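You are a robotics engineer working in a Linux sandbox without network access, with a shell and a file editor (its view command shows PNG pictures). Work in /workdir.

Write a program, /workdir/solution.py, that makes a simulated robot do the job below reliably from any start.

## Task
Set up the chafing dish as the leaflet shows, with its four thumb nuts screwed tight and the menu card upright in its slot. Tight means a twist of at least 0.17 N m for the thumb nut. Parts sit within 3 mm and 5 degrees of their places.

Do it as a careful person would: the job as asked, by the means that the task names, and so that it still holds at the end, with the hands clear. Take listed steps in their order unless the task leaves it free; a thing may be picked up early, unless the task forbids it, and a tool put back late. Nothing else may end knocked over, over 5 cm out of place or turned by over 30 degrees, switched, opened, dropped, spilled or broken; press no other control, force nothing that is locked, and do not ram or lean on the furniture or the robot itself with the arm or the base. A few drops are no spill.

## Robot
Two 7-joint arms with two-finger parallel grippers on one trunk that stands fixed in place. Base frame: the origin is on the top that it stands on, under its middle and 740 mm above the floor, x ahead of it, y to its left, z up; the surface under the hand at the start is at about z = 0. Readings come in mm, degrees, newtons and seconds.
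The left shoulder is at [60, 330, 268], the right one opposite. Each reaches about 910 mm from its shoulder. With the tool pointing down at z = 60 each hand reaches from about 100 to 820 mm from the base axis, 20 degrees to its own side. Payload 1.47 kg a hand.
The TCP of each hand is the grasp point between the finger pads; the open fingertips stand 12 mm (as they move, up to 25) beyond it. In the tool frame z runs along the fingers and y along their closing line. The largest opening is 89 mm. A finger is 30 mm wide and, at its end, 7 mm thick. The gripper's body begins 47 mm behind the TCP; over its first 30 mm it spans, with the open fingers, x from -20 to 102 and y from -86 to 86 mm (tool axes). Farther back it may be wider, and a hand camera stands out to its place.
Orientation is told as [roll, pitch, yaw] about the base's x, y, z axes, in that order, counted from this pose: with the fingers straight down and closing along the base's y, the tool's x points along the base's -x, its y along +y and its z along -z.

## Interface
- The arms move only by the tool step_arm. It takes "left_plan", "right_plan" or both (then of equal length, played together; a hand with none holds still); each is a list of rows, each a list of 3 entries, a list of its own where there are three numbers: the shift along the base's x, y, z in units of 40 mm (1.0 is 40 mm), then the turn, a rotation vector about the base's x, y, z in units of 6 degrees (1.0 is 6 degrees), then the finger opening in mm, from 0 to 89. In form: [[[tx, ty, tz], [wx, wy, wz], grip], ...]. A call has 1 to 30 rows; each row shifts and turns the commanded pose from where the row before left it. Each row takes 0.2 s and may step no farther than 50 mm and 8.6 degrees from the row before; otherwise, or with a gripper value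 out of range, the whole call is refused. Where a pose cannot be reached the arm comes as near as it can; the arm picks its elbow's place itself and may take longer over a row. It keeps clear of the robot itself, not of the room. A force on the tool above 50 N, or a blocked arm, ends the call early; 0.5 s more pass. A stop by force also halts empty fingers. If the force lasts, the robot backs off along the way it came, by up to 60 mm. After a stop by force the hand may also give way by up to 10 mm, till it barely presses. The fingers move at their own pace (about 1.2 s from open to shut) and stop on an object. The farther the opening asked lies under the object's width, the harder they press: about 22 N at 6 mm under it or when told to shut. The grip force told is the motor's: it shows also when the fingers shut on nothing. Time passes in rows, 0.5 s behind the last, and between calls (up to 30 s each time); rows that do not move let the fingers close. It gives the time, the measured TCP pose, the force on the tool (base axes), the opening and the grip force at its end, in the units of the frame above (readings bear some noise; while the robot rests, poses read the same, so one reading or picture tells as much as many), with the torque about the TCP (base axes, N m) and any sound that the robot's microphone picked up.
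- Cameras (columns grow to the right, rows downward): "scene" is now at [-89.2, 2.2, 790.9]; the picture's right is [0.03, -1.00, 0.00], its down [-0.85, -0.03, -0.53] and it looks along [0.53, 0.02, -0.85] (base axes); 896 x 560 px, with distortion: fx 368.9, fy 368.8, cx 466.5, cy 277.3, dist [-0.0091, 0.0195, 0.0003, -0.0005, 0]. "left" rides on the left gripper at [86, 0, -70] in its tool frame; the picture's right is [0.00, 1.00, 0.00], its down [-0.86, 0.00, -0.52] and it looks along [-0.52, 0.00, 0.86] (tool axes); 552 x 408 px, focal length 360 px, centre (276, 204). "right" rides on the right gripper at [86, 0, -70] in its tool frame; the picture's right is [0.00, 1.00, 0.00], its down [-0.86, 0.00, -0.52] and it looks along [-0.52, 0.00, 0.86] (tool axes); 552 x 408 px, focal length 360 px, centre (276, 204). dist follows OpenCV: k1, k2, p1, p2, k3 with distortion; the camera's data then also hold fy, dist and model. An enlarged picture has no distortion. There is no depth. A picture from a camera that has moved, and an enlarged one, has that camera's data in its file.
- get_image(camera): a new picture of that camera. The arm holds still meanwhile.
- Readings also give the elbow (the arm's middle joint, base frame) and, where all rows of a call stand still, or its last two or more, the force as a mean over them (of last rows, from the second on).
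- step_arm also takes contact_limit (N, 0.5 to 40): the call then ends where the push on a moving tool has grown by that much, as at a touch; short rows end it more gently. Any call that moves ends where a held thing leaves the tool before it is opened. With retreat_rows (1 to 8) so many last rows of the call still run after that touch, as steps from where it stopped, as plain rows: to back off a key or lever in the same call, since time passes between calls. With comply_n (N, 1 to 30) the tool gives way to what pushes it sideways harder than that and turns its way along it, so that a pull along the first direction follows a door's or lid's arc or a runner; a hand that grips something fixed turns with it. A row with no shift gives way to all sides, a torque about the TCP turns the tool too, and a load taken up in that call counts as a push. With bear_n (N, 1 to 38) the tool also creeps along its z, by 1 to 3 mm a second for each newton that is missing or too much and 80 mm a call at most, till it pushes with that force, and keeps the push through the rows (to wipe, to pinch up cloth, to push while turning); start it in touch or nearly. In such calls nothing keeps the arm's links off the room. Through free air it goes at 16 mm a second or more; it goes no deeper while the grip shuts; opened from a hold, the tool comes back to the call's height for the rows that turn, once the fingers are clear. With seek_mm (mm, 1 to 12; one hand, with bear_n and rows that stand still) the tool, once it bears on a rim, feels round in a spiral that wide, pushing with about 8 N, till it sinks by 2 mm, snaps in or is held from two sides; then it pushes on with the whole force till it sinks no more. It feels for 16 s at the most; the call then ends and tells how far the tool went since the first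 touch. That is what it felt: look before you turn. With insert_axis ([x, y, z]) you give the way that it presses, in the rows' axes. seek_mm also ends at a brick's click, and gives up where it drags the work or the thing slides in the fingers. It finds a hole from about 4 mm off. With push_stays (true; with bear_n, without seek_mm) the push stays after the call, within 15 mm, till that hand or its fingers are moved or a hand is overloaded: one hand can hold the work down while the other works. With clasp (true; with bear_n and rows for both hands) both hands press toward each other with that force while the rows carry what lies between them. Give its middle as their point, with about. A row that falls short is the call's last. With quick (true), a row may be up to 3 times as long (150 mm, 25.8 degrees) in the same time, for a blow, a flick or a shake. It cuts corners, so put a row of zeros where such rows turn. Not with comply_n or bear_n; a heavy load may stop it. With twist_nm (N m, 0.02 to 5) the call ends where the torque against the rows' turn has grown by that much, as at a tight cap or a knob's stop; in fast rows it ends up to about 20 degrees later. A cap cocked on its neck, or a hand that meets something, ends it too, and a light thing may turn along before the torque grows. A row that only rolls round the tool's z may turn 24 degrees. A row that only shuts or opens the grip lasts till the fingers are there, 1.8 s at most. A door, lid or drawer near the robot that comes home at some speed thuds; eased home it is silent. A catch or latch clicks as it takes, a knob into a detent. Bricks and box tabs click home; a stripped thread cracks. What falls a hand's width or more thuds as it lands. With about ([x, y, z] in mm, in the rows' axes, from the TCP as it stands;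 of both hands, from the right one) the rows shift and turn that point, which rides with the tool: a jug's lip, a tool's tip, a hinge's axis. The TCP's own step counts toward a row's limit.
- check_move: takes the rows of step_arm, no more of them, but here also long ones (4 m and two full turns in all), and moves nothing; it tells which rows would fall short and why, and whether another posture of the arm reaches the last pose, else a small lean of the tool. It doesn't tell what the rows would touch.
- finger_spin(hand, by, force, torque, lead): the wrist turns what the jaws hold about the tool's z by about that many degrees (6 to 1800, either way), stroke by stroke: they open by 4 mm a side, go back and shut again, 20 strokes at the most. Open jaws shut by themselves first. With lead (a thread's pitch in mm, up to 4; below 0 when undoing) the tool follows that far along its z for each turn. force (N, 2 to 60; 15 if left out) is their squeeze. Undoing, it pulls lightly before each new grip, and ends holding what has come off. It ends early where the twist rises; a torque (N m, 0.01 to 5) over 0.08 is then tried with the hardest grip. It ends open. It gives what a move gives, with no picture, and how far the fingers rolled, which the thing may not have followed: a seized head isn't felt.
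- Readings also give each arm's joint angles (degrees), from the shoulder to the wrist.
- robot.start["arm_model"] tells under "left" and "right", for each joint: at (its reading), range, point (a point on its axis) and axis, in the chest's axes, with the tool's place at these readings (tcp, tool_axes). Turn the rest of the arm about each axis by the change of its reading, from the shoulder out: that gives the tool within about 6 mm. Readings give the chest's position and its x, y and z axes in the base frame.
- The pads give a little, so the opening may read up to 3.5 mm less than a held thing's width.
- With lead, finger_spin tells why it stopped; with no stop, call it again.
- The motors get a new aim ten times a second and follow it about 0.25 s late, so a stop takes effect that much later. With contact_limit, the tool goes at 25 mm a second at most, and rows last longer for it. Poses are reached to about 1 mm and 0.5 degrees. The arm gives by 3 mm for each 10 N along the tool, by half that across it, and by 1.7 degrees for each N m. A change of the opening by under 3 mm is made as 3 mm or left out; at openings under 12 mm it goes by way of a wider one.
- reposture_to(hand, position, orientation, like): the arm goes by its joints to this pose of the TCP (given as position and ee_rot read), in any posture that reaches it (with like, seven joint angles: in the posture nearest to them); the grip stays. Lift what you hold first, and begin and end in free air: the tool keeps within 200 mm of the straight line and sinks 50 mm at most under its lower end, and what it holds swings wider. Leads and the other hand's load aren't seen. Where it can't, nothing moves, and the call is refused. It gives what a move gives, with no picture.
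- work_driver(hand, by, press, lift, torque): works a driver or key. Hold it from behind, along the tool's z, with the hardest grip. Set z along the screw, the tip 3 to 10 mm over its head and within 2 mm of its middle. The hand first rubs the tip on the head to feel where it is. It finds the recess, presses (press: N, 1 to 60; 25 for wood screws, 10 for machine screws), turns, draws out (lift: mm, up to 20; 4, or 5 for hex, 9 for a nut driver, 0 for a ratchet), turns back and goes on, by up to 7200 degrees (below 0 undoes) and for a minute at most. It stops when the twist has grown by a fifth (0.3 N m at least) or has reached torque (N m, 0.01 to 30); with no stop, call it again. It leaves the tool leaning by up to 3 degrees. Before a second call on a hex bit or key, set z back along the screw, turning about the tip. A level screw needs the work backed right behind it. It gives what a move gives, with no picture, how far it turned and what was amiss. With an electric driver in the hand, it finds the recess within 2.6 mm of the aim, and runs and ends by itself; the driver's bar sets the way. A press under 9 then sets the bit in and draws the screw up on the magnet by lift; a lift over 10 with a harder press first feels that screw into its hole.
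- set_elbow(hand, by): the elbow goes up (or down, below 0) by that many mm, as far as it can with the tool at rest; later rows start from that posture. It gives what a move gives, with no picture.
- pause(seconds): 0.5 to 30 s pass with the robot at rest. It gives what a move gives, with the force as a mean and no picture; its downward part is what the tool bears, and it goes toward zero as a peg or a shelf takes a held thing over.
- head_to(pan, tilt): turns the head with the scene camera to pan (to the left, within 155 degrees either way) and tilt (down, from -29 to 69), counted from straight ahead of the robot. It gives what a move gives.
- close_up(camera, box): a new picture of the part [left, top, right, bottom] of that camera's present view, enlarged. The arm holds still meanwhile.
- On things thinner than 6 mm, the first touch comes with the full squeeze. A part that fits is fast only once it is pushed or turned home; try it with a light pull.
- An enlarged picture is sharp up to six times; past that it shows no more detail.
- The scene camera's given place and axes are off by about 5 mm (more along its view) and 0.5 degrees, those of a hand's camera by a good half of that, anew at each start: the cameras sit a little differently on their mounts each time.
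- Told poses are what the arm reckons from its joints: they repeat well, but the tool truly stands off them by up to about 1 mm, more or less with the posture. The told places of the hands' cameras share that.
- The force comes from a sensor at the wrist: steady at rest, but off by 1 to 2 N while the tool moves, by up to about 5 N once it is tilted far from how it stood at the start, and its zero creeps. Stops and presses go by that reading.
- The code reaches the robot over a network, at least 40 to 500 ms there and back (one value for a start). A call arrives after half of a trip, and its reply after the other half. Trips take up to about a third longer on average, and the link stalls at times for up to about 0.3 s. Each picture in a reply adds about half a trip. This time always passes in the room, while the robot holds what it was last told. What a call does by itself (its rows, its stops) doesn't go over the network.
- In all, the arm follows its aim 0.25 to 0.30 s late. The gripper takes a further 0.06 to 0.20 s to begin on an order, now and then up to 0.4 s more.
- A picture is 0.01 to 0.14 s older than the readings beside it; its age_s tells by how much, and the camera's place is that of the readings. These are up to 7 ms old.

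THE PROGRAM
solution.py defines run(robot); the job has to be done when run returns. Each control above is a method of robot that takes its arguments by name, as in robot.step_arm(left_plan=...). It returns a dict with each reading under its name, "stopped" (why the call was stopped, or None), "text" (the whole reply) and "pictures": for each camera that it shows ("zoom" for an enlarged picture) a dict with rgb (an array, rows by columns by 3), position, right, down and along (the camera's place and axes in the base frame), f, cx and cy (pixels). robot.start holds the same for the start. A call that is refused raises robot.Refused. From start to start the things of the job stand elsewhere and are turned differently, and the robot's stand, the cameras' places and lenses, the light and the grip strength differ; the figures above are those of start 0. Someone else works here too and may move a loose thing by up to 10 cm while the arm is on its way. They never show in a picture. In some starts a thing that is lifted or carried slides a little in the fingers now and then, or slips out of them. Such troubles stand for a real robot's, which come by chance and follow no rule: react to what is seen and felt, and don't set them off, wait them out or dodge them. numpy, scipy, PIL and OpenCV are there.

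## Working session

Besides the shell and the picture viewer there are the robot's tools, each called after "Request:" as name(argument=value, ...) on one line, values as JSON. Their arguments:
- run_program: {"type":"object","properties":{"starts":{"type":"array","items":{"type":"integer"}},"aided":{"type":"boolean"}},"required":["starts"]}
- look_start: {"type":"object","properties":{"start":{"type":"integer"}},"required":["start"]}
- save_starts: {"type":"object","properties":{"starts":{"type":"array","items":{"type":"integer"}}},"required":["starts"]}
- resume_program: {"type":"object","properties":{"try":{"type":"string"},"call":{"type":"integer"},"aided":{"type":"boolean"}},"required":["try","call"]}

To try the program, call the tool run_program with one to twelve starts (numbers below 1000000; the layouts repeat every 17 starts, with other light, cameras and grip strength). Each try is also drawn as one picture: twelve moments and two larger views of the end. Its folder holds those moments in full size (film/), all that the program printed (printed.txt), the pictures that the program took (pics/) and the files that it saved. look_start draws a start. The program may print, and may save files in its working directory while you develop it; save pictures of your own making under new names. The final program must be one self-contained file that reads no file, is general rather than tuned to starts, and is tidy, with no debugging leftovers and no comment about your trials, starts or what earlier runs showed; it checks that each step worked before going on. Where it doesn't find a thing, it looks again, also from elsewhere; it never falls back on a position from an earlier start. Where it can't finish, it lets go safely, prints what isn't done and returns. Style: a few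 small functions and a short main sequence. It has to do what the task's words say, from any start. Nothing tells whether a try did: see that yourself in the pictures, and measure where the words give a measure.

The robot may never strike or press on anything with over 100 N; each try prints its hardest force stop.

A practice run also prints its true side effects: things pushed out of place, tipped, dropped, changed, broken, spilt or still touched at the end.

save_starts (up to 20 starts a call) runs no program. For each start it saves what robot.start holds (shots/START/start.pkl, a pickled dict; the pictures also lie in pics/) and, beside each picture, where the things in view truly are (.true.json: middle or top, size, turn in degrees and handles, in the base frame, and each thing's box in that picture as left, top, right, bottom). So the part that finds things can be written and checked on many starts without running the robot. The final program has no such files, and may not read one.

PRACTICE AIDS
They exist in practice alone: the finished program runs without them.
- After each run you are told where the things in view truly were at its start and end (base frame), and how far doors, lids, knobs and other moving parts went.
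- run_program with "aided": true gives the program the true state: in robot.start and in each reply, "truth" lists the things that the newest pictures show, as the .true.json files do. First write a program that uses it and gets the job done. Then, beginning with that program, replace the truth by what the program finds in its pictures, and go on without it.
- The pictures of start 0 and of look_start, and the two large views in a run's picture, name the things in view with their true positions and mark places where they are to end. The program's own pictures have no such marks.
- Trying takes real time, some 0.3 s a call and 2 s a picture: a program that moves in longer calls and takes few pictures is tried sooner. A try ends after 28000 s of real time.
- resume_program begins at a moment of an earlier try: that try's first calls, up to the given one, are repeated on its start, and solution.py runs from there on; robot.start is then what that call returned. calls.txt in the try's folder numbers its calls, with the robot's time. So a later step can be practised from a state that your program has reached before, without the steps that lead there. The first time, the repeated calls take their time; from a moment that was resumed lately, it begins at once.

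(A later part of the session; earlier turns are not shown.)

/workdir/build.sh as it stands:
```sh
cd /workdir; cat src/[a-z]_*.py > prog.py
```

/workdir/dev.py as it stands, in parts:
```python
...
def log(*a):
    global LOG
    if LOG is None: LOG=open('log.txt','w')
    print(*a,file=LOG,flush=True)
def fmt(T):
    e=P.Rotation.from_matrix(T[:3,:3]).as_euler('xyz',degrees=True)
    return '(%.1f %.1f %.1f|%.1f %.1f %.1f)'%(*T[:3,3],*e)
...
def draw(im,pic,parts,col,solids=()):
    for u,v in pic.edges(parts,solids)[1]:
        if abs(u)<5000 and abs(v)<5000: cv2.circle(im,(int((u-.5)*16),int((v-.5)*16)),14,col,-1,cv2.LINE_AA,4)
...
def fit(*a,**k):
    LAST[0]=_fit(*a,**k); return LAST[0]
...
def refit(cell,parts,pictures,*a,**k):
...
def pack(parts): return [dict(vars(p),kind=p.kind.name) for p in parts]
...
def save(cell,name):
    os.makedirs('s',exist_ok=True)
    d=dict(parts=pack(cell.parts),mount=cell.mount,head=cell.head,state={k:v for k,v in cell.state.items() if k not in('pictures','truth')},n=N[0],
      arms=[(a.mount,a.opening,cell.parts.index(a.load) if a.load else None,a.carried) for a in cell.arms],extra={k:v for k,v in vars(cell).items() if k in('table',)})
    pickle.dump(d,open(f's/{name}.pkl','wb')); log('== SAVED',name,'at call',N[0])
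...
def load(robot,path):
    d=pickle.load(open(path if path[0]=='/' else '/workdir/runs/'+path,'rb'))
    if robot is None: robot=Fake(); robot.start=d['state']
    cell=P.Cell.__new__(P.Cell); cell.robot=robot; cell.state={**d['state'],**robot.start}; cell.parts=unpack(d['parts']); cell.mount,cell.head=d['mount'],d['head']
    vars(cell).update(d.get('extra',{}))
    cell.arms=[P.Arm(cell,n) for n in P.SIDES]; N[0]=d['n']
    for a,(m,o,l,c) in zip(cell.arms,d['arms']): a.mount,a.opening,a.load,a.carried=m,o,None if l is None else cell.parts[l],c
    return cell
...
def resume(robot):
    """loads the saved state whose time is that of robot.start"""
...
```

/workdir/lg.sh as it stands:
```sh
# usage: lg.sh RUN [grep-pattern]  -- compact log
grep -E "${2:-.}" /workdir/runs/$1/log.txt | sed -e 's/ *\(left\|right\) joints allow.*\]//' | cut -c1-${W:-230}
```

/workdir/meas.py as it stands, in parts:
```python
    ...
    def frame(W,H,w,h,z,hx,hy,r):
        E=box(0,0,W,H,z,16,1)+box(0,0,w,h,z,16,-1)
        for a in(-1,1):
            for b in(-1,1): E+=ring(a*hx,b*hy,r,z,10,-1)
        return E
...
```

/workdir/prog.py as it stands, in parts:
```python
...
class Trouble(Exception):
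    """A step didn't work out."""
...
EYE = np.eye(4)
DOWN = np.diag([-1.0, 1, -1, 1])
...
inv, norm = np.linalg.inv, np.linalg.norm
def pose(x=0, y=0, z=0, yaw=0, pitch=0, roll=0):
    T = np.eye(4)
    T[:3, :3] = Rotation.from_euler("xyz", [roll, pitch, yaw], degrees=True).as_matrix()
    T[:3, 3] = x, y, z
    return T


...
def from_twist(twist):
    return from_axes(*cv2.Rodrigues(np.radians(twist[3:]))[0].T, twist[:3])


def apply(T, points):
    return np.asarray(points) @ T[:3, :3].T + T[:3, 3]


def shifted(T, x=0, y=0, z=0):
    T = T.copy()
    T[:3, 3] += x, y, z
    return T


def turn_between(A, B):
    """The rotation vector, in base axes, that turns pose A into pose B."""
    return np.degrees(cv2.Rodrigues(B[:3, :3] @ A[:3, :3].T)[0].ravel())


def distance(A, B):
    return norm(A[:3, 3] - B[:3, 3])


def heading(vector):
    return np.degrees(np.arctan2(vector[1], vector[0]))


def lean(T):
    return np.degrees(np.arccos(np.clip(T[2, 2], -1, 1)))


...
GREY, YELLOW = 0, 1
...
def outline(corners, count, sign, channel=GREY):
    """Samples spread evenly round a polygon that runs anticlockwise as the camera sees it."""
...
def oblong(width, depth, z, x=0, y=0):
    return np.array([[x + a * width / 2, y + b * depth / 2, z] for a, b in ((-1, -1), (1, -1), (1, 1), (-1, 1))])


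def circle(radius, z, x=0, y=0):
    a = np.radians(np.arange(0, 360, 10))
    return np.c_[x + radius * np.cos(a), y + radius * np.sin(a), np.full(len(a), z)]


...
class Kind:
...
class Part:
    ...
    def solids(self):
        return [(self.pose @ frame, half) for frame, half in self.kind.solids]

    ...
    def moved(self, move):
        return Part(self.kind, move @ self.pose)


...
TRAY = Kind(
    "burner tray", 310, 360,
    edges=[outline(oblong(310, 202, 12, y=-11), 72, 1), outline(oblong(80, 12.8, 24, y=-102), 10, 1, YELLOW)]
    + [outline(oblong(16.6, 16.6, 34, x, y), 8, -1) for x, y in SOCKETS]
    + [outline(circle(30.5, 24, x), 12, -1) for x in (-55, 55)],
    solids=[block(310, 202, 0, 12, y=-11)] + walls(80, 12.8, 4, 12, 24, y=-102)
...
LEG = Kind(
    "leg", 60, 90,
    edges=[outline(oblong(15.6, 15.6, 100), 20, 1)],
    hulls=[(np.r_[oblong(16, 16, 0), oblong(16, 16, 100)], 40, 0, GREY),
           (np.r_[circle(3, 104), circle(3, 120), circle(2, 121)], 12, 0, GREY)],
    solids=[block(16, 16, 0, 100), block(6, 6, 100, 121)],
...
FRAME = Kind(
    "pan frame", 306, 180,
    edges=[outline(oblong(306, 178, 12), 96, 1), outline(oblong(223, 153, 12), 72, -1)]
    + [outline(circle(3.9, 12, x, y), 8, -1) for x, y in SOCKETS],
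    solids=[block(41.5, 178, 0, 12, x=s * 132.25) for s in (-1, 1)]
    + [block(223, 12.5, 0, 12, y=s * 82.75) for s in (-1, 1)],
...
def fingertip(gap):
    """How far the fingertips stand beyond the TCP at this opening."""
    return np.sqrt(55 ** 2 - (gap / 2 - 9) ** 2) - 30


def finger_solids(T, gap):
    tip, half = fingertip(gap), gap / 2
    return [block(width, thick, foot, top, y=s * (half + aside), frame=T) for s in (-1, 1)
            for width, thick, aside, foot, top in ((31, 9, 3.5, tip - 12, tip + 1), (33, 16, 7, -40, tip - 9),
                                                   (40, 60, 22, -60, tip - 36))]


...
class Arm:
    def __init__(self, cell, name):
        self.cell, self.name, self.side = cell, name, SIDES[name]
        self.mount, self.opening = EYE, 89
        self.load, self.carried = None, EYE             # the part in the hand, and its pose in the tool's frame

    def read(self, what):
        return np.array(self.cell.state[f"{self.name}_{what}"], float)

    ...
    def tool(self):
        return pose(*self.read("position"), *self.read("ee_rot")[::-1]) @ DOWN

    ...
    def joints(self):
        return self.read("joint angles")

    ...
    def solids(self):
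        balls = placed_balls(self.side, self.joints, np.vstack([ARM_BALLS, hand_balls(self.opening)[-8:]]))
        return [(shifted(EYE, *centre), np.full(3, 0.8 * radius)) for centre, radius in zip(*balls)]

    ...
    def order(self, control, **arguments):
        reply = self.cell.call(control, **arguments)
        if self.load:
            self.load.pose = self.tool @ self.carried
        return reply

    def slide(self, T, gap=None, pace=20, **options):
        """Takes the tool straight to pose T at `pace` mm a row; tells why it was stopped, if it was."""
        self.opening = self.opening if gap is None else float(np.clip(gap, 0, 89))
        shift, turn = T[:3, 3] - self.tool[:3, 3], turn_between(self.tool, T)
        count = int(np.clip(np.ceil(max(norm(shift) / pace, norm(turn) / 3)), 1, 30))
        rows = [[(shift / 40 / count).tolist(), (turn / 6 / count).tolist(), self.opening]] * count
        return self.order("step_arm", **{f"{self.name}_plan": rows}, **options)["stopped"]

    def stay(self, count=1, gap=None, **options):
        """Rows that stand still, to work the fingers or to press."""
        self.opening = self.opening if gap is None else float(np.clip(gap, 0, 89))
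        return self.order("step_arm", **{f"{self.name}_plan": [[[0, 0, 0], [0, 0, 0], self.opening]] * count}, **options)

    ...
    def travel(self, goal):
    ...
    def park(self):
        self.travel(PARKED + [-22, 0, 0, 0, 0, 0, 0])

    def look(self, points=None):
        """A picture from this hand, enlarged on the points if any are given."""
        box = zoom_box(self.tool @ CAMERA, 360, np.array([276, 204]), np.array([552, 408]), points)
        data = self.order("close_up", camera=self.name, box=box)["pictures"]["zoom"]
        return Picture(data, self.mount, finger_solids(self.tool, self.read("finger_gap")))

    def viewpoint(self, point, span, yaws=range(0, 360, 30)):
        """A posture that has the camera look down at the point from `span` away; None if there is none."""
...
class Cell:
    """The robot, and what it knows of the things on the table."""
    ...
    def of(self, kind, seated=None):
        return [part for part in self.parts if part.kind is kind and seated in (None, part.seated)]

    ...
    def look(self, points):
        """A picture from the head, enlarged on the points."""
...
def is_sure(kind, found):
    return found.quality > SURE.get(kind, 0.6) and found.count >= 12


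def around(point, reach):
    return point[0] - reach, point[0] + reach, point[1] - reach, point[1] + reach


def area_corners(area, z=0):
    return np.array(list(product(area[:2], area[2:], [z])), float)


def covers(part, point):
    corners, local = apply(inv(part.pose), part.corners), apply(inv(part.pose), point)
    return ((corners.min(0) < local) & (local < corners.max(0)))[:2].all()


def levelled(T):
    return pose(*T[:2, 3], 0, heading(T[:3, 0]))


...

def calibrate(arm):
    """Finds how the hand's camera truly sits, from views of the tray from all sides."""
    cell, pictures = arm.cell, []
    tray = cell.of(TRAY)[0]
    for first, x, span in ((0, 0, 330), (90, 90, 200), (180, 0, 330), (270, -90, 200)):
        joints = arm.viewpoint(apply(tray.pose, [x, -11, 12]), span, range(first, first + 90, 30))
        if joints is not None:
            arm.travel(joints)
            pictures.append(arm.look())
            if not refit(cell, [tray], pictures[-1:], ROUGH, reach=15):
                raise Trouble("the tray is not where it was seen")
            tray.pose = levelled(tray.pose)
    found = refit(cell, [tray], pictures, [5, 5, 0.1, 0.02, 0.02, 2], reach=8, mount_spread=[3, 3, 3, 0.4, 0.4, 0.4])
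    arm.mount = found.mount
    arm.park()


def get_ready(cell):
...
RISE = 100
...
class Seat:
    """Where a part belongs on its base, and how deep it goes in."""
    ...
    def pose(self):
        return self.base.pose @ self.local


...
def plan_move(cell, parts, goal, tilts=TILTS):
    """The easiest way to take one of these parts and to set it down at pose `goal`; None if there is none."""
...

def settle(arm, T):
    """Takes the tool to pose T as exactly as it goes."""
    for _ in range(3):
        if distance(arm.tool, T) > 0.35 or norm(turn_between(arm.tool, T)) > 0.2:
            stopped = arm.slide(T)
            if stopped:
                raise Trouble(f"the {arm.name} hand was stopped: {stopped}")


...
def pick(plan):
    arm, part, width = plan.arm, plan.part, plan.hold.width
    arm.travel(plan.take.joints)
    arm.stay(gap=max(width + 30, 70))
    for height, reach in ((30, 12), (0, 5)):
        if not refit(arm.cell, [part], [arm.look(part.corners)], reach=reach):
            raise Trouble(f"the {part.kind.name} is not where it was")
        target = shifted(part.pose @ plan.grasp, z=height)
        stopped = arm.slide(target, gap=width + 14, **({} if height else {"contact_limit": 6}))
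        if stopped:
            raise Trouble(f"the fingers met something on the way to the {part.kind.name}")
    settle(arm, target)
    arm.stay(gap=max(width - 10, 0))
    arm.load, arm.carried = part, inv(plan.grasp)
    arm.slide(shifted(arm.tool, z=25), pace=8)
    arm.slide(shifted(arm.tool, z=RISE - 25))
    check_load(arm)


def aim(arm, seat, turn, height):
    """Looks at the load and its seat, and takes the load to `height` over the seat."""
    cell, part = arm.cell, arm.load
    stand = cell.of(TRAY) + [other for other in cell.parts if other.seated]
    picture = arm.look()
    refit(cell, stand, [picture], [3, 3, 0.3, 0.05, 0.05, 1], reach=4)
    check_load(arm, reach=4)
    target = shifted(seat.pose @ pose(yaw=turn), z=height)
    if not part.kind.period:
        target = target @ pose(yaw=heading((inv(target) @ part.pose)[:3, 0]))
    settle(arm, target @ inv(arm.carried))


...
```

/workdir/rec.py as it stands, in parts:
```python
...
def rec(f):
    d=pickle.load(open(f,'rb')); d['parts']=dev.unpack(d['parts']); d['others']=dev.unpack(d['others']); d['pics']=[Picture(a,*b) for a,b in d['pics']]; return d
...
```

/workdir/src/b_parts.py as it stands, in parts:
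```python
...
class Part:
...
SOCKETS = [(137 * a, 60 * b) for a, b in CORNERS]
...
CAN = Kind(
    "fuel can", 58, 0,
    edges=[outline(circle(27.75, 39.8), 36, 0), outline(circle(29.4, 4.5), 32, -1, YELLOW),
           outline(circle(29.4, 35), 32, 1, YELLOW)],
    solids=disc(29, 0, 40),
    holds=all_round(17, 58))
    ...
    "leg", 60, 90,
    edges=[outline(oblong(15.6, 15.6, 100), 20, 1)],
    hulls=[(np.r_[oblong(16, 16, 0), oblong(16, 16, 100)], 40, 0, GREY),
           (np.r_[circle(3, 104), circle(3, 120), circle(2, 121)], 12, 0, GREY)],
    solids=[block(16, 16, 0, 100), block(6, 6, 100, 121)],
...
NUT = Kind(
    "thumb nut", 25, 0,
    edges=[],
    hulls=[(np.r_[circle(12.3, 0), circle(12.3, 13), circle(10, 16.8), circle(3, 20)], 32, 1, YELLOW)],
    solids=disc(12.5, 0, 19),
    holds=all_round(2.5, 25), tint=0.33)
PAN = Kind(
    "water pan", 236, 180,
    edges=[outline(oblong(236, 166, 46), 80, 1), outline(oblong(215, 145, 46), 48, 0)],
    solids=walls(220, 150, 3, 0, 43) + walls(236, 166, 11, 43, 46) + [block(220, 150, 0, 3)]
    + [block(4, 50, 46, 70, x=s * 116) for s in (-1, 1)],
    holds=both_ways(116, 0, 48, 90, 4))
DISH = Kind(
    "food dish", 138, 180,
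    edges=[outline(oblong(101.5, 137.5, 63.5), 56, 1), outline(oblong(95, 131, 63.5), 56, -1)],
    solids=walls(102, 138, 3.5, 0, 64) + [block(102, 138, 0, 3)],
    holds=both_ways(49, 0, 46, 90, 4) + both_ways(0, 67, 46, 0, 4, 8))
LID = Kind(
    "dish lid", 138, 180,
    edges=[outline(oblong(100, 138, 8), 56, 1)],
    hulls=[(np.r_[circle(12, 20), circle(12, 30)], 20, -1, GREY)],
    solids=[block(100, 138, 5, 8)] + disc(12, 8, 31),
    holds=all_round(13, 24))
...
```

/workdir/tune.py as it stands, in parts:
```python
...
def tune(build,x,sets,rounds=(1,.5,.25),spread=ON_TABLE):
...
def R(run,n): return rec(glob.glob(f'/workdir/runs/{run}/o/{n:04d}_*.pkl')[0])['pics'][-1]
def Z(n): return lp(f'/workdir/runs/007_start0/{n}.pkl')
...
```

View /workdir/v/a.png

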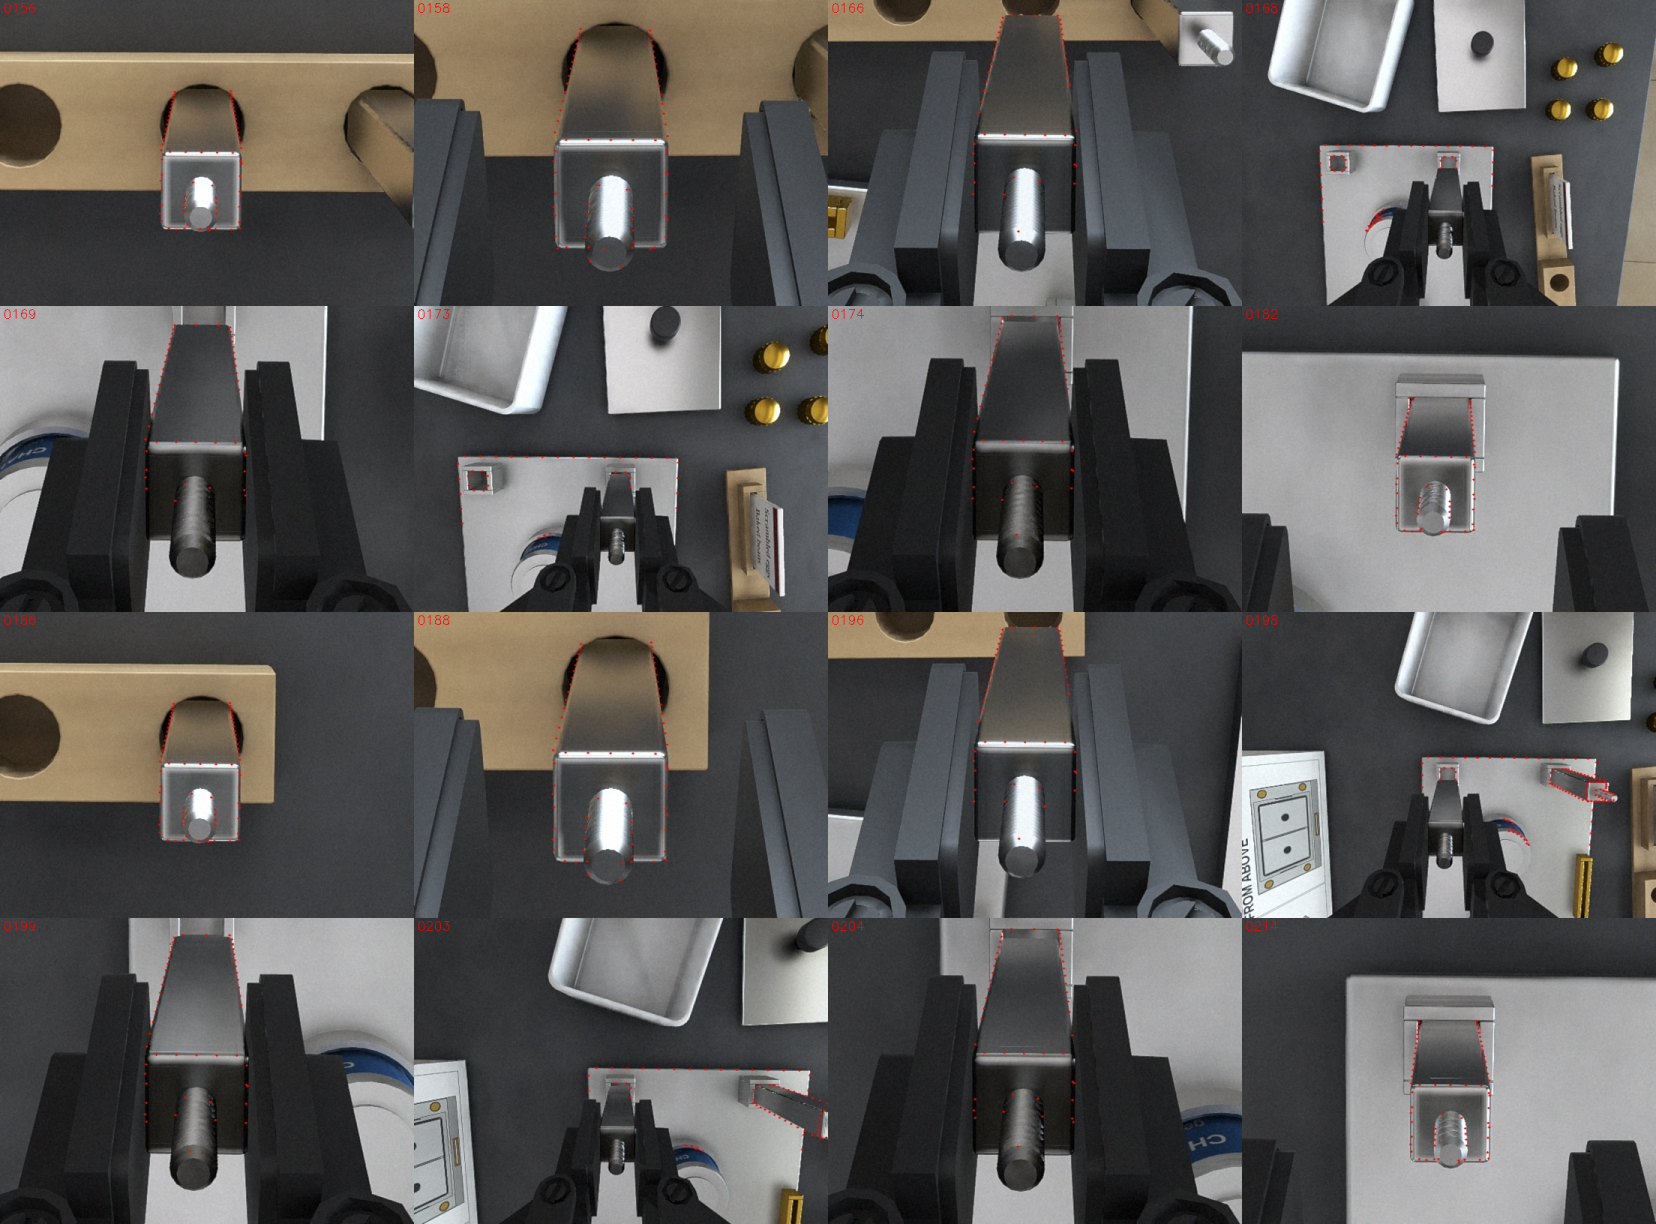

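```bash
cd /workdir && cat > t1.py <<'E'
from tune import *
def leg(w,w2,r,z): return Kind('leg',60,90,edges=[outline(oblong(w,w,100),20,0)],hulls=[(np.r_[oblong(w2,w2,30),oblong(w2,w2,100)],40,0,GREY),(np.r_[circle(r,104),circle(r,z-1),circle(r-1,z)],12,0,GREY)],solids=LEG.solids)
r='011_start0'
ims=tune(leg,[15.6,16,3,121],[(pose(730.7,-46.5,5,143.8),[R(r,156),R(r,158)]),(pose(771,-76,5,143.8),[R(r,186),R(r,188)]),(pose(456.2,9.3,12,-132),[R(r,182)]),(pose(376.5,-80,12,-132),[R(r,214)]),(pose(650,12,5,144),[Z('leg0'),Z('leg1')])],(.2,.1))
E
python t1.py; python - <<'E'
s=open('/workdir/src/d_reach.py').read()
s=s.replace("(33, 16, 7, -40, tip - 9),","(33, 15, 7.5, -40, tip - 9),").replace("(40, 60, 22, -60, tip - 36)","(40, 50, 27, -60, tip - 36)").replace("(31, 9, 3.5, tip","(31, 8, 4, tip")
open('/workdir/src/d_reach.py','w').write(s)
s=open('/workdir/src/g_handling.py').read()
a=s.index("def settle("); b=s.index("def aim(")
s=s[:a]+'''def glide(arm, T, **options):
    stopped = arm.slide(T, **options)
    if stopped:
        raise Trouble(f"the {arm.name} hand was stopped: {stopped}")


def settle(arm, goal):
    """Takes the load to pose `goal` as exactly as it goes; the last small steps are halved, as they overshoot."""
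    glide(arm, goal @ inv(arm.carried))
    for _ in range(4):
        miss, turn = goal[:3, 3] - arm.load.pose[:3, 3], turn_between(arm.load.pose, goal)
        turn *= abs(turn) > 90 / max(arm.load.kind.size, 120) / 2
        if norm(miss[:2]) < 0.4 and not turn.any():
            break
        step = pose(*arm.load.pose[:3, 3]) @ from_twist(0.55 * np.r_[miss[:2], 0, turn]) @ pose(*-arm.load.pose[:3, 3])
        glide(arm, step @ arm.tool)


def finger_axes(arm):
    """Upright axes at the pads, with y along the closing line."""
    return pose(*apply(arm.tool, [0, 0, 12]), heading(arm.tool[:3, 1]) - 90)


def check_load(arm):
    """Sees whether the part still lies in the fingers as it did, and if not, how it lies now."""
    part, cell = arm.load, arm.cell
    picture = arm.look(part.corners)
    as_before = fit([part], [picture], np.full(6, 0.1), solids=cell.solids(but=[part]), reach=2)
    found = refit(cell, [part], [picture], [0.7, 0.3, 5, 2, 6, 1], axes=finger_axes(arm), reach=8)
    if found and found.quality > as_before.quality + 0.12:
        arm.carried = inv(arm.tool) @ part.pose
    elif not is_sure(part.kind, as_before):
        raise Trouble(f"the {part.kind.name} is not in the hand as it should be")
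    part.pose = arm.tool @ arm.carried


def pick(plan):
    arm, part, width = plan.arm, plan.part, plan.hold.width
    arm.travel(plan.take.joints)
    arm.stay(gap=max(width + 30, 70))
    for height, reach in ((30, 12), (0, 5)):
        if not refit(arm.cell, [part], [arm.look(part.corners)], reach=reach):
            raise Trouble(f"the {part.kind.name} is not where it was")
        glide(arm, shifted(part.pose @ plan.grasp, z=height), gap=width + 14, **({} if height else {"contact_limit": 6}))
    arm.stay(gap=max(width - 10, 0))
    refit(arm.cell, [part], [arm.look(part.corners)], [2, 2, 0.01, 0.5, 0.05, 2], axes=finger_axes(arm), reach=3)
    arm.load, arm.carried = part, inv(arm.tool) @ part.pose
    glide(arm, shifted(arm.tool, z=25), pace=8)
    glide(arm, shifted(arm.tool, z=RISE - 25))
    check_load(arm)


'''+s[b:]
s=s.replace("check_load(arm, reach=4)","check_load(arm)").replace("settle(arm, target @ inv(arm.carried))","settle(arm, target)")
open('/workdir/src/g_handling.py','w').write(s)
E
sh build.sh
cat > solution.py <<'E'
import sys; sys.path.insert(0,'/workdir')
import dev; from dev import log,fmt,save,load,guard
from prog import *
dev.SAVE[0]='all'
def planned(cell,seat,**k):
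    t=dev.time.time(); plan=plan_move(cell,cell.of(seat.kind,False),seat.pose,**k)
    log('== PLAN',seat.kind.name,plan.arm.name,round(plan.cost),plan.hold,fmt(plan.grasp),plan.take.joints.round(),plan.put.joints.round(),round(dev.time.time()-t,1)); return plan
def scene(cell,part,spread=[5,5,5,3,3,3]):
    p=part.moved(EYE); saved=cell.parts; cell.parts=[q for q in saved if q is not part]
    refit(cell,[p],[cell.look(part.corners)],spread,reach=10); cell.parts=saved
@guard
def run(robot):
    cell=dev.resume(robot); tray=cell.of(TRAY)[0]
    for leg in cell.of(LEG): leg.pose[2,3]=12
    seat=Seat(FRAME,tray,pose(z=112),9); plan=planned(cell,seat); arm=plan.arm
    pick(plan); scene(cell,plan.part); save(cell,'framelift')
    arm.travel(plan.put.joints); scene(cell,plan.part)
    aim(arm,seat,plan.turn,40); scene(cell,plan.part); save(cell,'frameover')
E
```

```text
[ 15.6  15.8   3.2 121. ] 0.749 [0.74 0.77 0.7  0.73 0.87 0.81 0.59 0.77]
[ 15.7  15.8   3.1 121.2] 0.756 [0.75 0.78 0.71 0.75 0.88 0.83 0.6  0.77]
(730.7 -46.5 5.0|0.0 -0.0 143.3)
(771.3 -75.7 5.0|0.0 -0.0 143.3)
(456.0 9.3 12.0|0.0 0.0 -132.7)
(376.2 -80.0 12.0|0.0 -0.0 -132.1)
(651.4 13.0 5.0|0.0 0.0 145.1)
```

Request:
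resume_program(try="011_start0", call=215, aided=true)

```text
start 0: the program ran to its end; ended at 359 s after 5 calls; force stops 0; side effects: none; picture: runs/012_start0/film.png
truly, at the start (base frame, mm): burner tray middle [525.0, -119.0, 17.0], turned 138.0 degrees; square leg middle [771.0, -76.0, 66.0], turned 144.0 degrees; square leg middle [731.0, -46.0, 66.0], turned 144.0 degrees; square leg middle [690.0, -17.0, 66.0], turned 144.0 degrees; square leg middle [650.0, 12.0, 66.0], turned 144.0 degrees; fuel can middle [405.0, 251.0, 21.0], turned 129.0 degrees; fuel can middle [367.0, 343.0, 21.0], turned 127.0 degrees; pan frame middle [891.0, -307.0, 6.0], turned 139.0 degrees; water pan middle [684.0, -392.0, 35.0], turned 133.0 degrees; food dish middle [288.0, 21.0, 32.0], turned -149.0 degrees; dish lid middle [384.0, 120.0, 16.0], turned -129.0 degrees; food dish middle [148.0, 149.0, 32.0], turned -139.0 degrees; dish lid middle [268.0, 235.0, 16.0], turned -139.0 degrees; menu card middle [573.0, 68.0, 33.0], turned 144.0 degrees; thumb nut middle [526.0, 179.0, 10.0], turned 131.0 degrees; thumb nut middle [485.0, 224.0, 10.0], turned 153.0 degrees
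truly, at the end (base frame, mm): burner tray middle [525.0, -119.0, 17.0], turned 138.0 degrees; square leg middle [330.0, -132.0, 23.0], turned 48.0 degrees; square leg middle [456.0, 9.0, 73.0], turned -132.0 degrees; square leg middle [580.0, -263.0, 73.0], turned 138.0 degrees; square leg middle [660.0, -174.0, 73.0], turned 138.0 degrees; fuel can middle [425.0, 258.0, 21.0], turned 126.0 degrees; fuel can middle [478.0, -90.0, 33.0], turned 23.0 degrees; pan frame middle [949.0, -389.0, 6.0], turned 136.0 degrees; water pan middle [684.0, -392.0, 35.0], turned 133.0 degrees; food dish middle [288.0, 21.0, 32.0], turned -149.0 degrees; dish lid middle [384.0, 120.0, 16.0], turned -129.0 degrees; food dish middle [148.0, 149.0, 32.0], turned -139.0 degrees; dish lid middle [268.0, 235.0, 16.0], turned -139.0 degrees; menu card middle [573.0, 68.0, 33.0], turned 144.0 degrees; thumb nut middle [526.0, 179.0, 10.0], turned 131.0 degrees; thumb nut middle [485.0, 224.0, 10.0], turned 153.0 degrees
EXC Trouble('the pan frame is not where it was')
```

```bash
cd /workdir && sh lg.sh 012_start0 | grep -v -e '^  File' -e '^    [a-z~^ ][^t]' | head; head -3 runs/012_start0/calls.txt; tail -8 runs/012_start0/calls.txt; wc -l runs/01[12]_start0/calls.txt; cat runs/012_start0/printed.txt; ls runs/012_start0 runs/012_start0/film; diff <(head -215 runs/011_start0/calls.txt) <(head -215 runs/012_start0/calls.txt) | head -12
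```

```text
resume (np.float64(4.639999999999987), '/workdir/runs/011_start0/s/legs.pkl')
== PLAN pan frame right 33 Hold(x=132.25, y=30, low=1.2, yaw=90, width=41.5, cost=10.0) (132.2 31.8 27.5|180.0 -12.0 -90.0) [  4.  50.   0.  63.  10.  59. -49.] [ 37. -16.   0. 135.   3.  49. -12.] 0.5
#216 reposture_to hand=right pos=[771, -244, 128] ori=[0, 12, -131] lik=[4, 50, 0, 63, 10, 59, -49] 
     t355.0/3 [770.4, -244.1, 127.2] [0.0, 11.7, -130.8] F [0.0, 0.5, 0.2] M [-0.08, 0.0, -0.01] gap 30.4 0.0
#217 step_arm r=1x[0 0 0 0 0 0] g72 
     t356.6/5 [770.8, -244.1, 127.8] [0.1, 11.9, -130.9] F [-0.1, 0.4, 0.4] M [-0.08, -0.02, -0.01] gap 70.8 0.0
#218 close_up camera=right box=[142, 0, 552, 303]
   fit pan frame 1 OK q0.80 n86 (890.9 -306.9 0.0|-0.0 0.0 139.3) d [-0.88 -0.32 -0.  ] [-0.   -0.    0.03] err[-0.1  0.1  0. ] yaw0.3 tilt0 0.0s
#219 step_arm r=4x[ -1.   -0.7 -70.3   0.1   0.    0.2] g56 
     t358.8/8 [770.1, -245.0, 57.9] [0.1, 11.9, -130.3] F [0.0, 0.5, 0.5] M [-0.1, 0.0, -0.01] gap 54.8 0.1
1 1.3 s step_arm
2 3.4 s step_arm
3 5.9 s reposture_to
213 348.4 s step_arm
214 348.7 s close_up
215 352.3 s reposture_to
216 355.0 s reposture_to
217 356.6 s step_arm
218 357.0 s close_up
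219 358.8 s step_arm
220 359.1 s close_up
 215 runs/011_start0/calls.txt
 220 runs/012_start0/calls.txt
 435 total
EXC Trouble('the pan frame is not where it was')
runs/012_start0:
calls.txt
film
film.png
log.txt
o
pics
printed.txt
solution.py

runs/012_start0/film:
00_79s.png
01_90s.png
02_108s.png
03_121s.png
04_136s.png
05_162s.png
06_182s.png
07_214s.png
08_239s.png
09_265s.png
10_314s.png
11_359s.png
43,215c43,215
< 43 101.3 s close_up
< 44 103.5 s reposture_to
< 45 103.8 s close_up
< 46 104.3 s close_up
< 47 106.4 s step_arm
< 48 107.4 s step_arm
< 49 108.4 s step_arm
< 50 108.7 s close_up
< 51 109.2 s close_up
< 52 110.4 s step_arm
< 53 111.5 s step_arm
```

View /workdir/runs/012_start0/film.png

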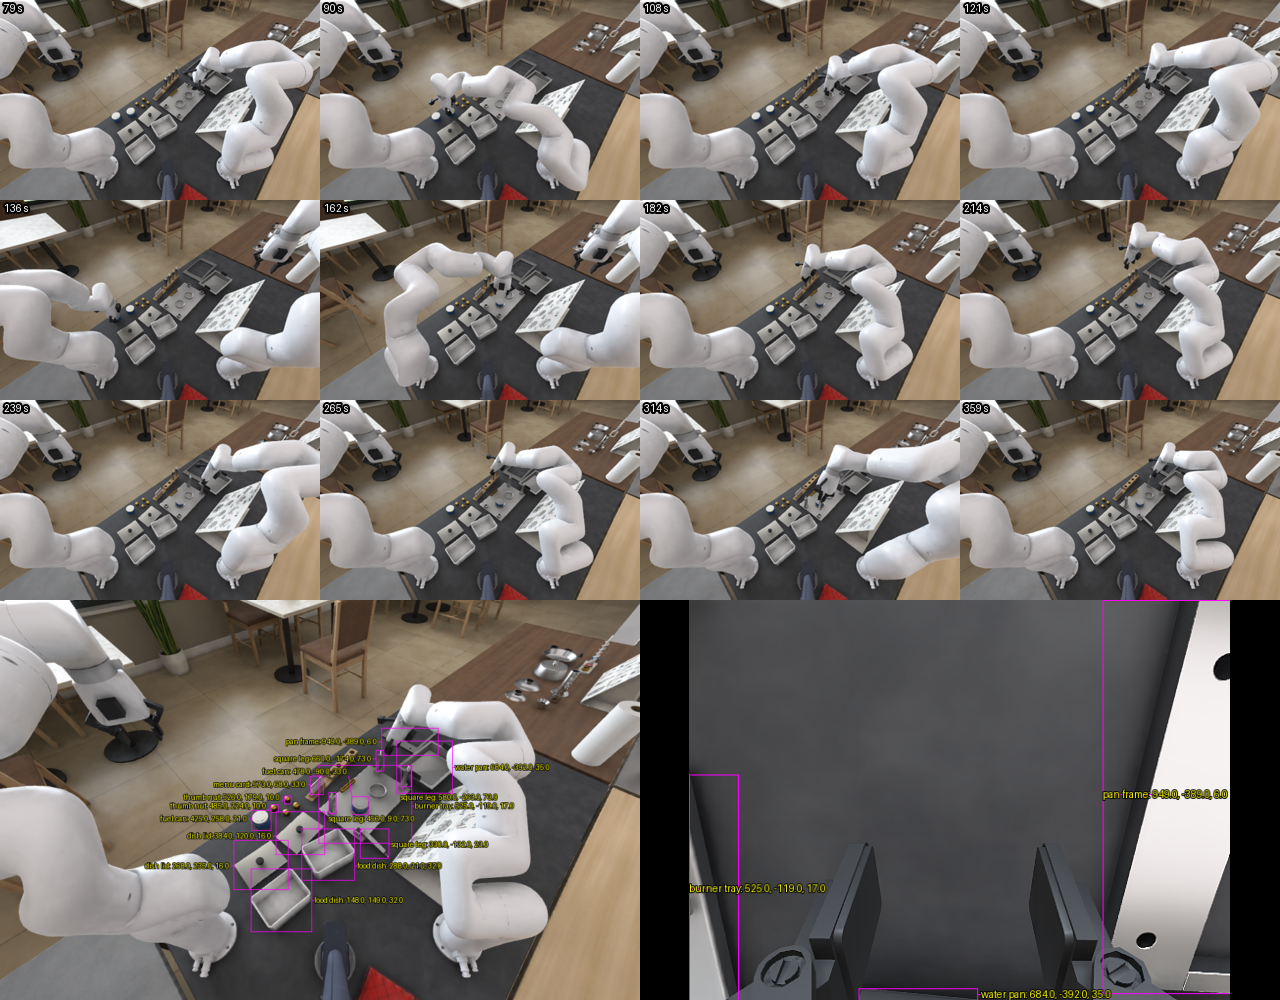

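```bash
cd /workdir
python - <<'E'
s=open('/workdir/src/b_parts.py').read()
s=s.replace("outline(oblong(15.6, 15.6, 100), 20, 1)","outline(oblong(15.7, 15.7, 100), 20, 0)").replace("np.r_[oblong(16, 16, 0), oblong(16, 16, 100)]","np.r_[oblong(15.8, 15.8, 0), oblong(15.8, 15.8, 100)]").replace("circle(3, 104), circle(3, 120), circle(2, 121)","circle(3.1, 104), circle(3.1, 120.2), circle(2.1, 121.2)")
open('/workdir/src/b_parts.py','w').write(s)
s=open('/workdir/src/f_finding.py').read()
s=s.replace('''def calibrate(''','''def views_of(cell, point, reach):
    """Pictures in which to look for something within `reach` of the point, each with the area that it covers."""
    area = around(point, reach)
    yield cell.look(area_corners(area)), area
    for arm in sorted(cell.arms, key=lambda arm: norm(arm.tool[:2, 3] - point[:2])):
        if not arm.load:
            joints = arm.viewpoint(np.r_[point[:2], 0], 360)
            if joints is not None:
                arm.travel(joints)
                picture = arm.look()
                arm.park()
                yield picture, area


def look_for(cell, kind, near):
    """Looks for a part that is missing: where it was last, then all over the table."""
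    places = [(near, 150)] + [(np.array(point), 190) for point in product((550, 250, 850), (0, 330, -330))]
    for point, reach in places:
        for picture, area in views_of(cell, point, reach):
            found = detect(cell, [Part(kind, EYE)], picture, area)
            if found:
                cell.parts += found
                return
    raise Trouble(f"a {kind.name} can't be found")


def calibrate(''')
open('/workdir/src/f_finding.py','w').write(s)
E
cat > src/g_handling.py <<'E'
# ---------------------------------------------------------------- taking and setting down

RISE = 100
TILTS = (0, 12, -12, 24, -24, 36, -36)


class Lost(Trouble):
    """A part is not where it was thought to be."""

    def __init__(self, part):
        super().__init__(f"the {part.kind.name} is not where it should be")
        self.part = part


@dataclass
class Seat:
    """Where a part belongs on its base, and how deep it goes in."""
    kind: Kind
    base: Part
    local: np.ndarray
    depth: float

    @property
    def pose(self):
        return levelled(self.base.pose @ self.local, self.base.pose[2, 3] + self.local[2, 3])


@dataclass
class Plan:
    cost: float
    arm: Arm
    part: Part
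    hold: Hold
    grasp: np.ndarray                               # the tool's pose in the part's frame
    joints: np.ndarray


def grasp_pose(hold, tilt):
    height = hold.low + 15 * (np.cos(np.radians(tilt)) + abs(np.sin(np.radians(tilt))))
    return pose(hold.x, hold.y, height, hold.yaw, tilt) @ DOWN @ pose(z=15 - fingertip(hold.width))


def turns_of(kind):
    return range(0, 360, kind.period or 15)


def plan_move(cell, parts, goal, tilts=TILTS):
    """The easiest way to take one of these parts that also serves to set it down at `goal`; None if there is none."""
    kind, best, known = parts[0].kind, None, {}
    rooms = {arm: arm.room() for arm in cell.arms}

    def access(arm, T, gap):
        key = arm, gap, (T.round(2) + 0.0).tobytes()
        if key not in known:
            known[key] = arm.access(T, gap, RISE, rooms[arm])
        return known[key]

    for tilt, arm, hold in product(tilts, cell.arms, kind.holds):
        grasp, base_cost = grasp_pose(hold, tilt), hold.cost + abs(tilt) * 0.8
        for part, turn in product(parts, turns_of(kind)):
            if best and base_cost >= best.cost:
                break
            take = access(arm, part.pose @ grasp, hold.width + 14)
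            put = take and access(arm, goal @ pose(yaw=turn) @ grasp, hold.width + 8)
            if put:
                cost = base_cost + take.cost + put.cost + abs(take.joints - put.joints).max() / 40
                if not best or cost < best.cost:
                    best = Plan(cost, arm, part, hold, grasp, take.joints)
    return best


def glide(arm, T, **options):
    stopped = arm.slide(T, **options)
    if stopped:
        raise Trouble(f"the {arm.name} hand was stopped: {stopped}")


def settle(arm, goal):
    """Takes the load to pose `goal` as exactly as it goes; the last small steps are halved, as they overshoot."""
    glide(arm, goal @ inv(arm.carried))
    for _ in range(4):
        miss, turn = goal[:3, 3] - arm.load.pose[:3, 3], turn_between(arm.load.pose, goal)
        turn *= abs(turn) > 45 / max(arm.load.kind.size, 80)
        if norm(miss[:2]) < 0.4 and not turn.any():
            break
        middle = pose(*arm.load.pose[:3, 3])
        glide(arm, middle @ from_twist(0.55 * np.r_[miss[:2], 0, turn]) @ inv(middle) @ arm.tool)


def finger_axes(arm):
    """Upright axes at the pads, with y along the closing line."""
    return pose(*apply(arm.tool, [0, 0, 12]), heading(arm.tool[:3, 1]) - 90)


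def check_load(arm):
    """Sees whether the part still lies in the fingers as it did, and if not, how it lies now."""
    part, cell = arm.load, arm.cell
    picture = arm.look(part.corners)
    as_before = fit([part], [picture], np.full(6, 0.1), solids=cell.solids(but=[part]), reach=2)
    found = refit(cell, [part], [picture], [0.7, 0.3, 5, 2, 6, 1], axes=finger_axes(arm), reach=8)
    if found and found.quality > as_before.quality + 0.12:
        arm.carried = inv(arm.tool) @ part.pose
    elif not is_sure(part.kind, as_before):
        raise Lost(part)
    part.pose = arm.tool @ arm.carried


def approach(plan):
    """Brings the open fingers down to just over the part, following it by eye."""
    arm, part, hold = plan.arm, plan.part, plan.hold
    height = max(half[2] + frame[2, 3] for frame, half in part.kind.solids) - hold.low + 10
    arm.travel(plan.joints)
    arm.stay(gap=max(hold.width + 30, 70))
    for _ in range(4):
        if not refit(arm.cell, [part], [arm.look(part.corners)], reach=12):
            raise Lost(part)
        target = shifted(part.pose @ plan.grasp, z=height)
        if distance(arm.tool, target) < 3:
            return
        glide(arm, target, gap=hold.width + 14)
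    raise Lost(part)


def pick(plan):
    arm, part, width = plan.arm, plan.part, plan.hold.width
    approach(plan)
    glide(arm, part.pose @ plan.grasp, contact_limit=6)
    arm.stay(gap=max(width - 10, 0))
    seen = refit(arm.cell, [part], [arm.look(part.corners)], [2, 2, 0.01, 0.5, 0.05, 2], axes=finger_axes(arm), reach=3)
    if not seen or not -3.8 < arm.read("finger_gap") - width < 2:
        raise Lost(part)
    arm.load, arm.carried, arm.width, part.seated = part, inv(arm.tool) @ part.pose, width, False
    glide(arm, shifted(arm.tool, z=25), pace=8)
    glide(arm, shifted(arm.tool, z=RISE - 25))
    check_load(arm)


def carry(arm, goal):
    """Takes the load to over `goal`, turned in the handiest of the ways that come to the same; tells which."""
    room, ways = arm.room(), []
    for turn in turns_of(arm.load.kind):
        way = arm.access(goal @ pose(yaw=turn) @ inv(arm.carried), arm.width + 8, RISE, room)
        if way:
            ways.append((way.cost + abs(way.joints - arm.joints).max() / 40, turn, way.joints))
    if not ways:
        raise Trouble(f"the {arm.load.kind.name} can't be set down as it is held")
    _, turn, joints = min(ways, key=lambda way: way[0])
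    arm.travel(joints)
    return turn


def aim(arm, seat, turn, height):
    """Looks at the load and at what it goes on, and takes it to `height` over its seat."""
    cell = arm.cell
    stand = cell.of(TRAY) + [other for other in cell.parts if other.seated]
    check_load(arm)
    refit(cell, stand, [arm.look()], [3, 3, 0.01, 0.01, 0.01, 1], reach=4)
    settle(arm, shifted(seat.pose @ pose(yaw=turn), z=height))


def lower(arm, level, limit=6):
    """Lowers the load till it touches; tells how far over `level` it then is."""
    arm.slide(shifted(arm.tool, z=level - 2 - arm.load.pose[2, 3]), pace=3, contact_limit=limit)
    return arm.load.pose[2, 3] - level


def withdraw(arm):
    """Opens the fingers and takes them straight up."""
    arm.stay(gap=max(arm.opening, arm.read("finger_gap") + 9))
    arm.load = None
    glide(arm, shifted(arm.tool, z=25), pace=8)
    glide(arm, shifted(arm.tool, z=RISE - 25), gap=max(arm.opening, 50))


E
python - <<'E'
s=open('/workdir/src/f_finding.py').read()
s=s.replace('''def levelled(T):
    return pose(*T[:2, 3], 0, heading(T[:3, 0]))''','''def levelled(T, z=0):
    return pose(*T[:2, 3], z, heading(T[:3, 0]))''')
open('/workdir/src/f_finding.py','w').write(s)
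s=open('/workdir/src/e_robot.py').read()
s=s.replace("self.mount, self.opening = EYE, 89","self.mount, self.opening, self.width = EYE, 89, 0")
open('/workdir/src/e_robot.py','w').write(s)
s=open('/workdir/dev.py').read()
s=s.replace("a.carried) for a in cell.arms]","a.carried,a.width) for a in cell.arms]").replace("for a,(m,o,l,c) in zip(cell.arms,d['arms']): a.mount,","for a,(m,o,l,c,*w) in zip(cell.arms,d['arms']): a.width=(w or [0])[0]; a.mount,")
s+='''
_plan=P.plan_move
def plan_move(cell,parts,goal,*a,**k):
    t=time.time(); plan=_plan(cell,parts,goal,*a,**k)
    if plan: log('== PLAN',plan.part.kind.name,plan.arm.name,round(plan.cost),list(vars(plan.hold).values())[:4],'tilt',round(P.lean(plan.grasp@P.DOWN)),plan.joints.round(),round(time.time()-t,1))
    else: log('== NO PLAN',parts[0].kind.name,fmt(goal),round(time.time()-t,1))
    return plan
P.plan_move=plan_move
_detect=P.detect
def detect(cell,group,picture,area,*a,**k):
    t=time.time(); r=_detect(cell,group,picture,area,*a,**k)
    log('   detect',group[0].kind.name,np.round(area),[fmt(p.pose) for p in r[:4]],f'{time.time()-t:.1f}s')
    if SAVE[0]:
        os.makedirs('o',exist_ok=True)
        if r: draw(picture.im,picture,r,(0,255,0))
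        cv2.imwrite(f'o/{picture.n:04d}.jpg',picture.im)
        if SAVE[0]=='all': pickle.dump(dict(parts=pack(group),others=pack(cell.parts),pics=[picture.args],a=(area,*a),k=k),open(f'o/{picture.n:04d}_detect.pkl','wb'))
    return r
P.detect=detect
'''
open('/workdir/dev.py','w').write(s)
E
sh build.sh
cat > exp.py <<'E'
import dev; from dev import log,fmt,save,load,guard
from prog import *
dev.SAVE[0]='all'
def scene(cell,part,spread=[5,5,5,3,3,3]):
    p=part.moved(EYE); saved=cell.parts; cell.parts=[q for q in saved if q is not part]
    refit(cell,[p],[cell.look(part.corners)],spread,reach=10); cell.parts=saved
def fetch(cell,seat,**k):
    for _ in range(4):
        if not cell.of(seat.kind,False): look_for(cell,seat.kind,seat.pose[:3,3])
        plan=plan_move(cell,cell.of(seat.kind,False),seat.pose,**k)
        for arm in cell.arms:
            if arm is not plan.arm: arm.park()
        try:
            pick(plan); return plan.arm
        except Trouble as e:
            log('== TROUBLE',e)
            if plan.arm.load and plan.arm.read('finger_gap')>plan.hold.width-3.5: raise
            withdraw(plan.arm); plan.arm.park(); cell.parts.remove(plan.part); look_for(cell,seat.kind,plan.part.pose[:3,3])
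def spin(arm):
    for i in range(4):
        r=arm.order('finger_spin',hand=arm.name,by=1800,force=15,torque=0.25,lead=1)
        if r['stopped'] or 'twist' in r['text']: break
def simple(cell,seat,**k):
    arm=fetch(cell,seat,**k); part=arm.load; turn=carry(arm,seat.pose)
    if seat.kind is FRAME: scene(cell,part); save(cell,'frameover')
    aim(arm,seat,turn,seat.depth+18); aim(arm,seat,turn,seat.depth+5)
    if seat.kind is FRAME: scene(cell,part)
    over=lower(arm,seat.pose[2,3]); log('== over',over)
    if seat.kind is NUT: spin(arm)
    elif over>2.5:
        arm.stay(10,bear_n=8,seek_mm=3,insert_axis=[0,0,-1]); log('== over',lower(arm,seat.pose[2,3]))
    withdraw(arm); part.seated=True; part.pose=seat.pose@pose(yaw=turn)
    refit(cell,[part],[arm.look(part.corners)],[3,3,3,1,1,3]); log('== RESULT',fmt(inv(seat.pose)@part.pose))
    part.pose=levelled(part.pose,seat.pose[2,3])
E
cat > solution.py <<'E'
import sys; sys.path.insert(0,'/workdir')
from exp import *
@guard
def run(robot):
    cell=Cell(robot); get_ready(cell); save(cell,'ready')
    tray=cell.of(TRAY)[0]
    for x in (-55,55): simple(cell,Seat(CAN,tray,pose(x,0,12),12))
    save(cell,'cans')
    for x,y in SOCKETS: simple(cell,Seat(LEG,tray,pose(x,y,12),22))
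    save(cell,'legs')
    simple(cell,Seat(FRAME,tray,pose(z=112),9)); save(cell,'frame')
    for leg in cell.of(LEG)[:1]: simple(cell,Seat(NUT,leg,pose(z=112),9),tilts=[0]); save(cell,'nut')
    simple(cell,Seat(PAN,cell.of(FRAME)[0],pose(z=-31),43)); save(cell,'pan')
    for x in (-53,53): simple(cell,Seat(DISH,cell.of(PAN)[0],pose(x,0,3),43))
    save(cell,'dishes')
    for dish in cell.of(DISH): simple(cell,Seat(LID,dish,pose(z=59),5))
    save(cell,'lids')
E
python -c "import solution"
```

```text
(no output)
```

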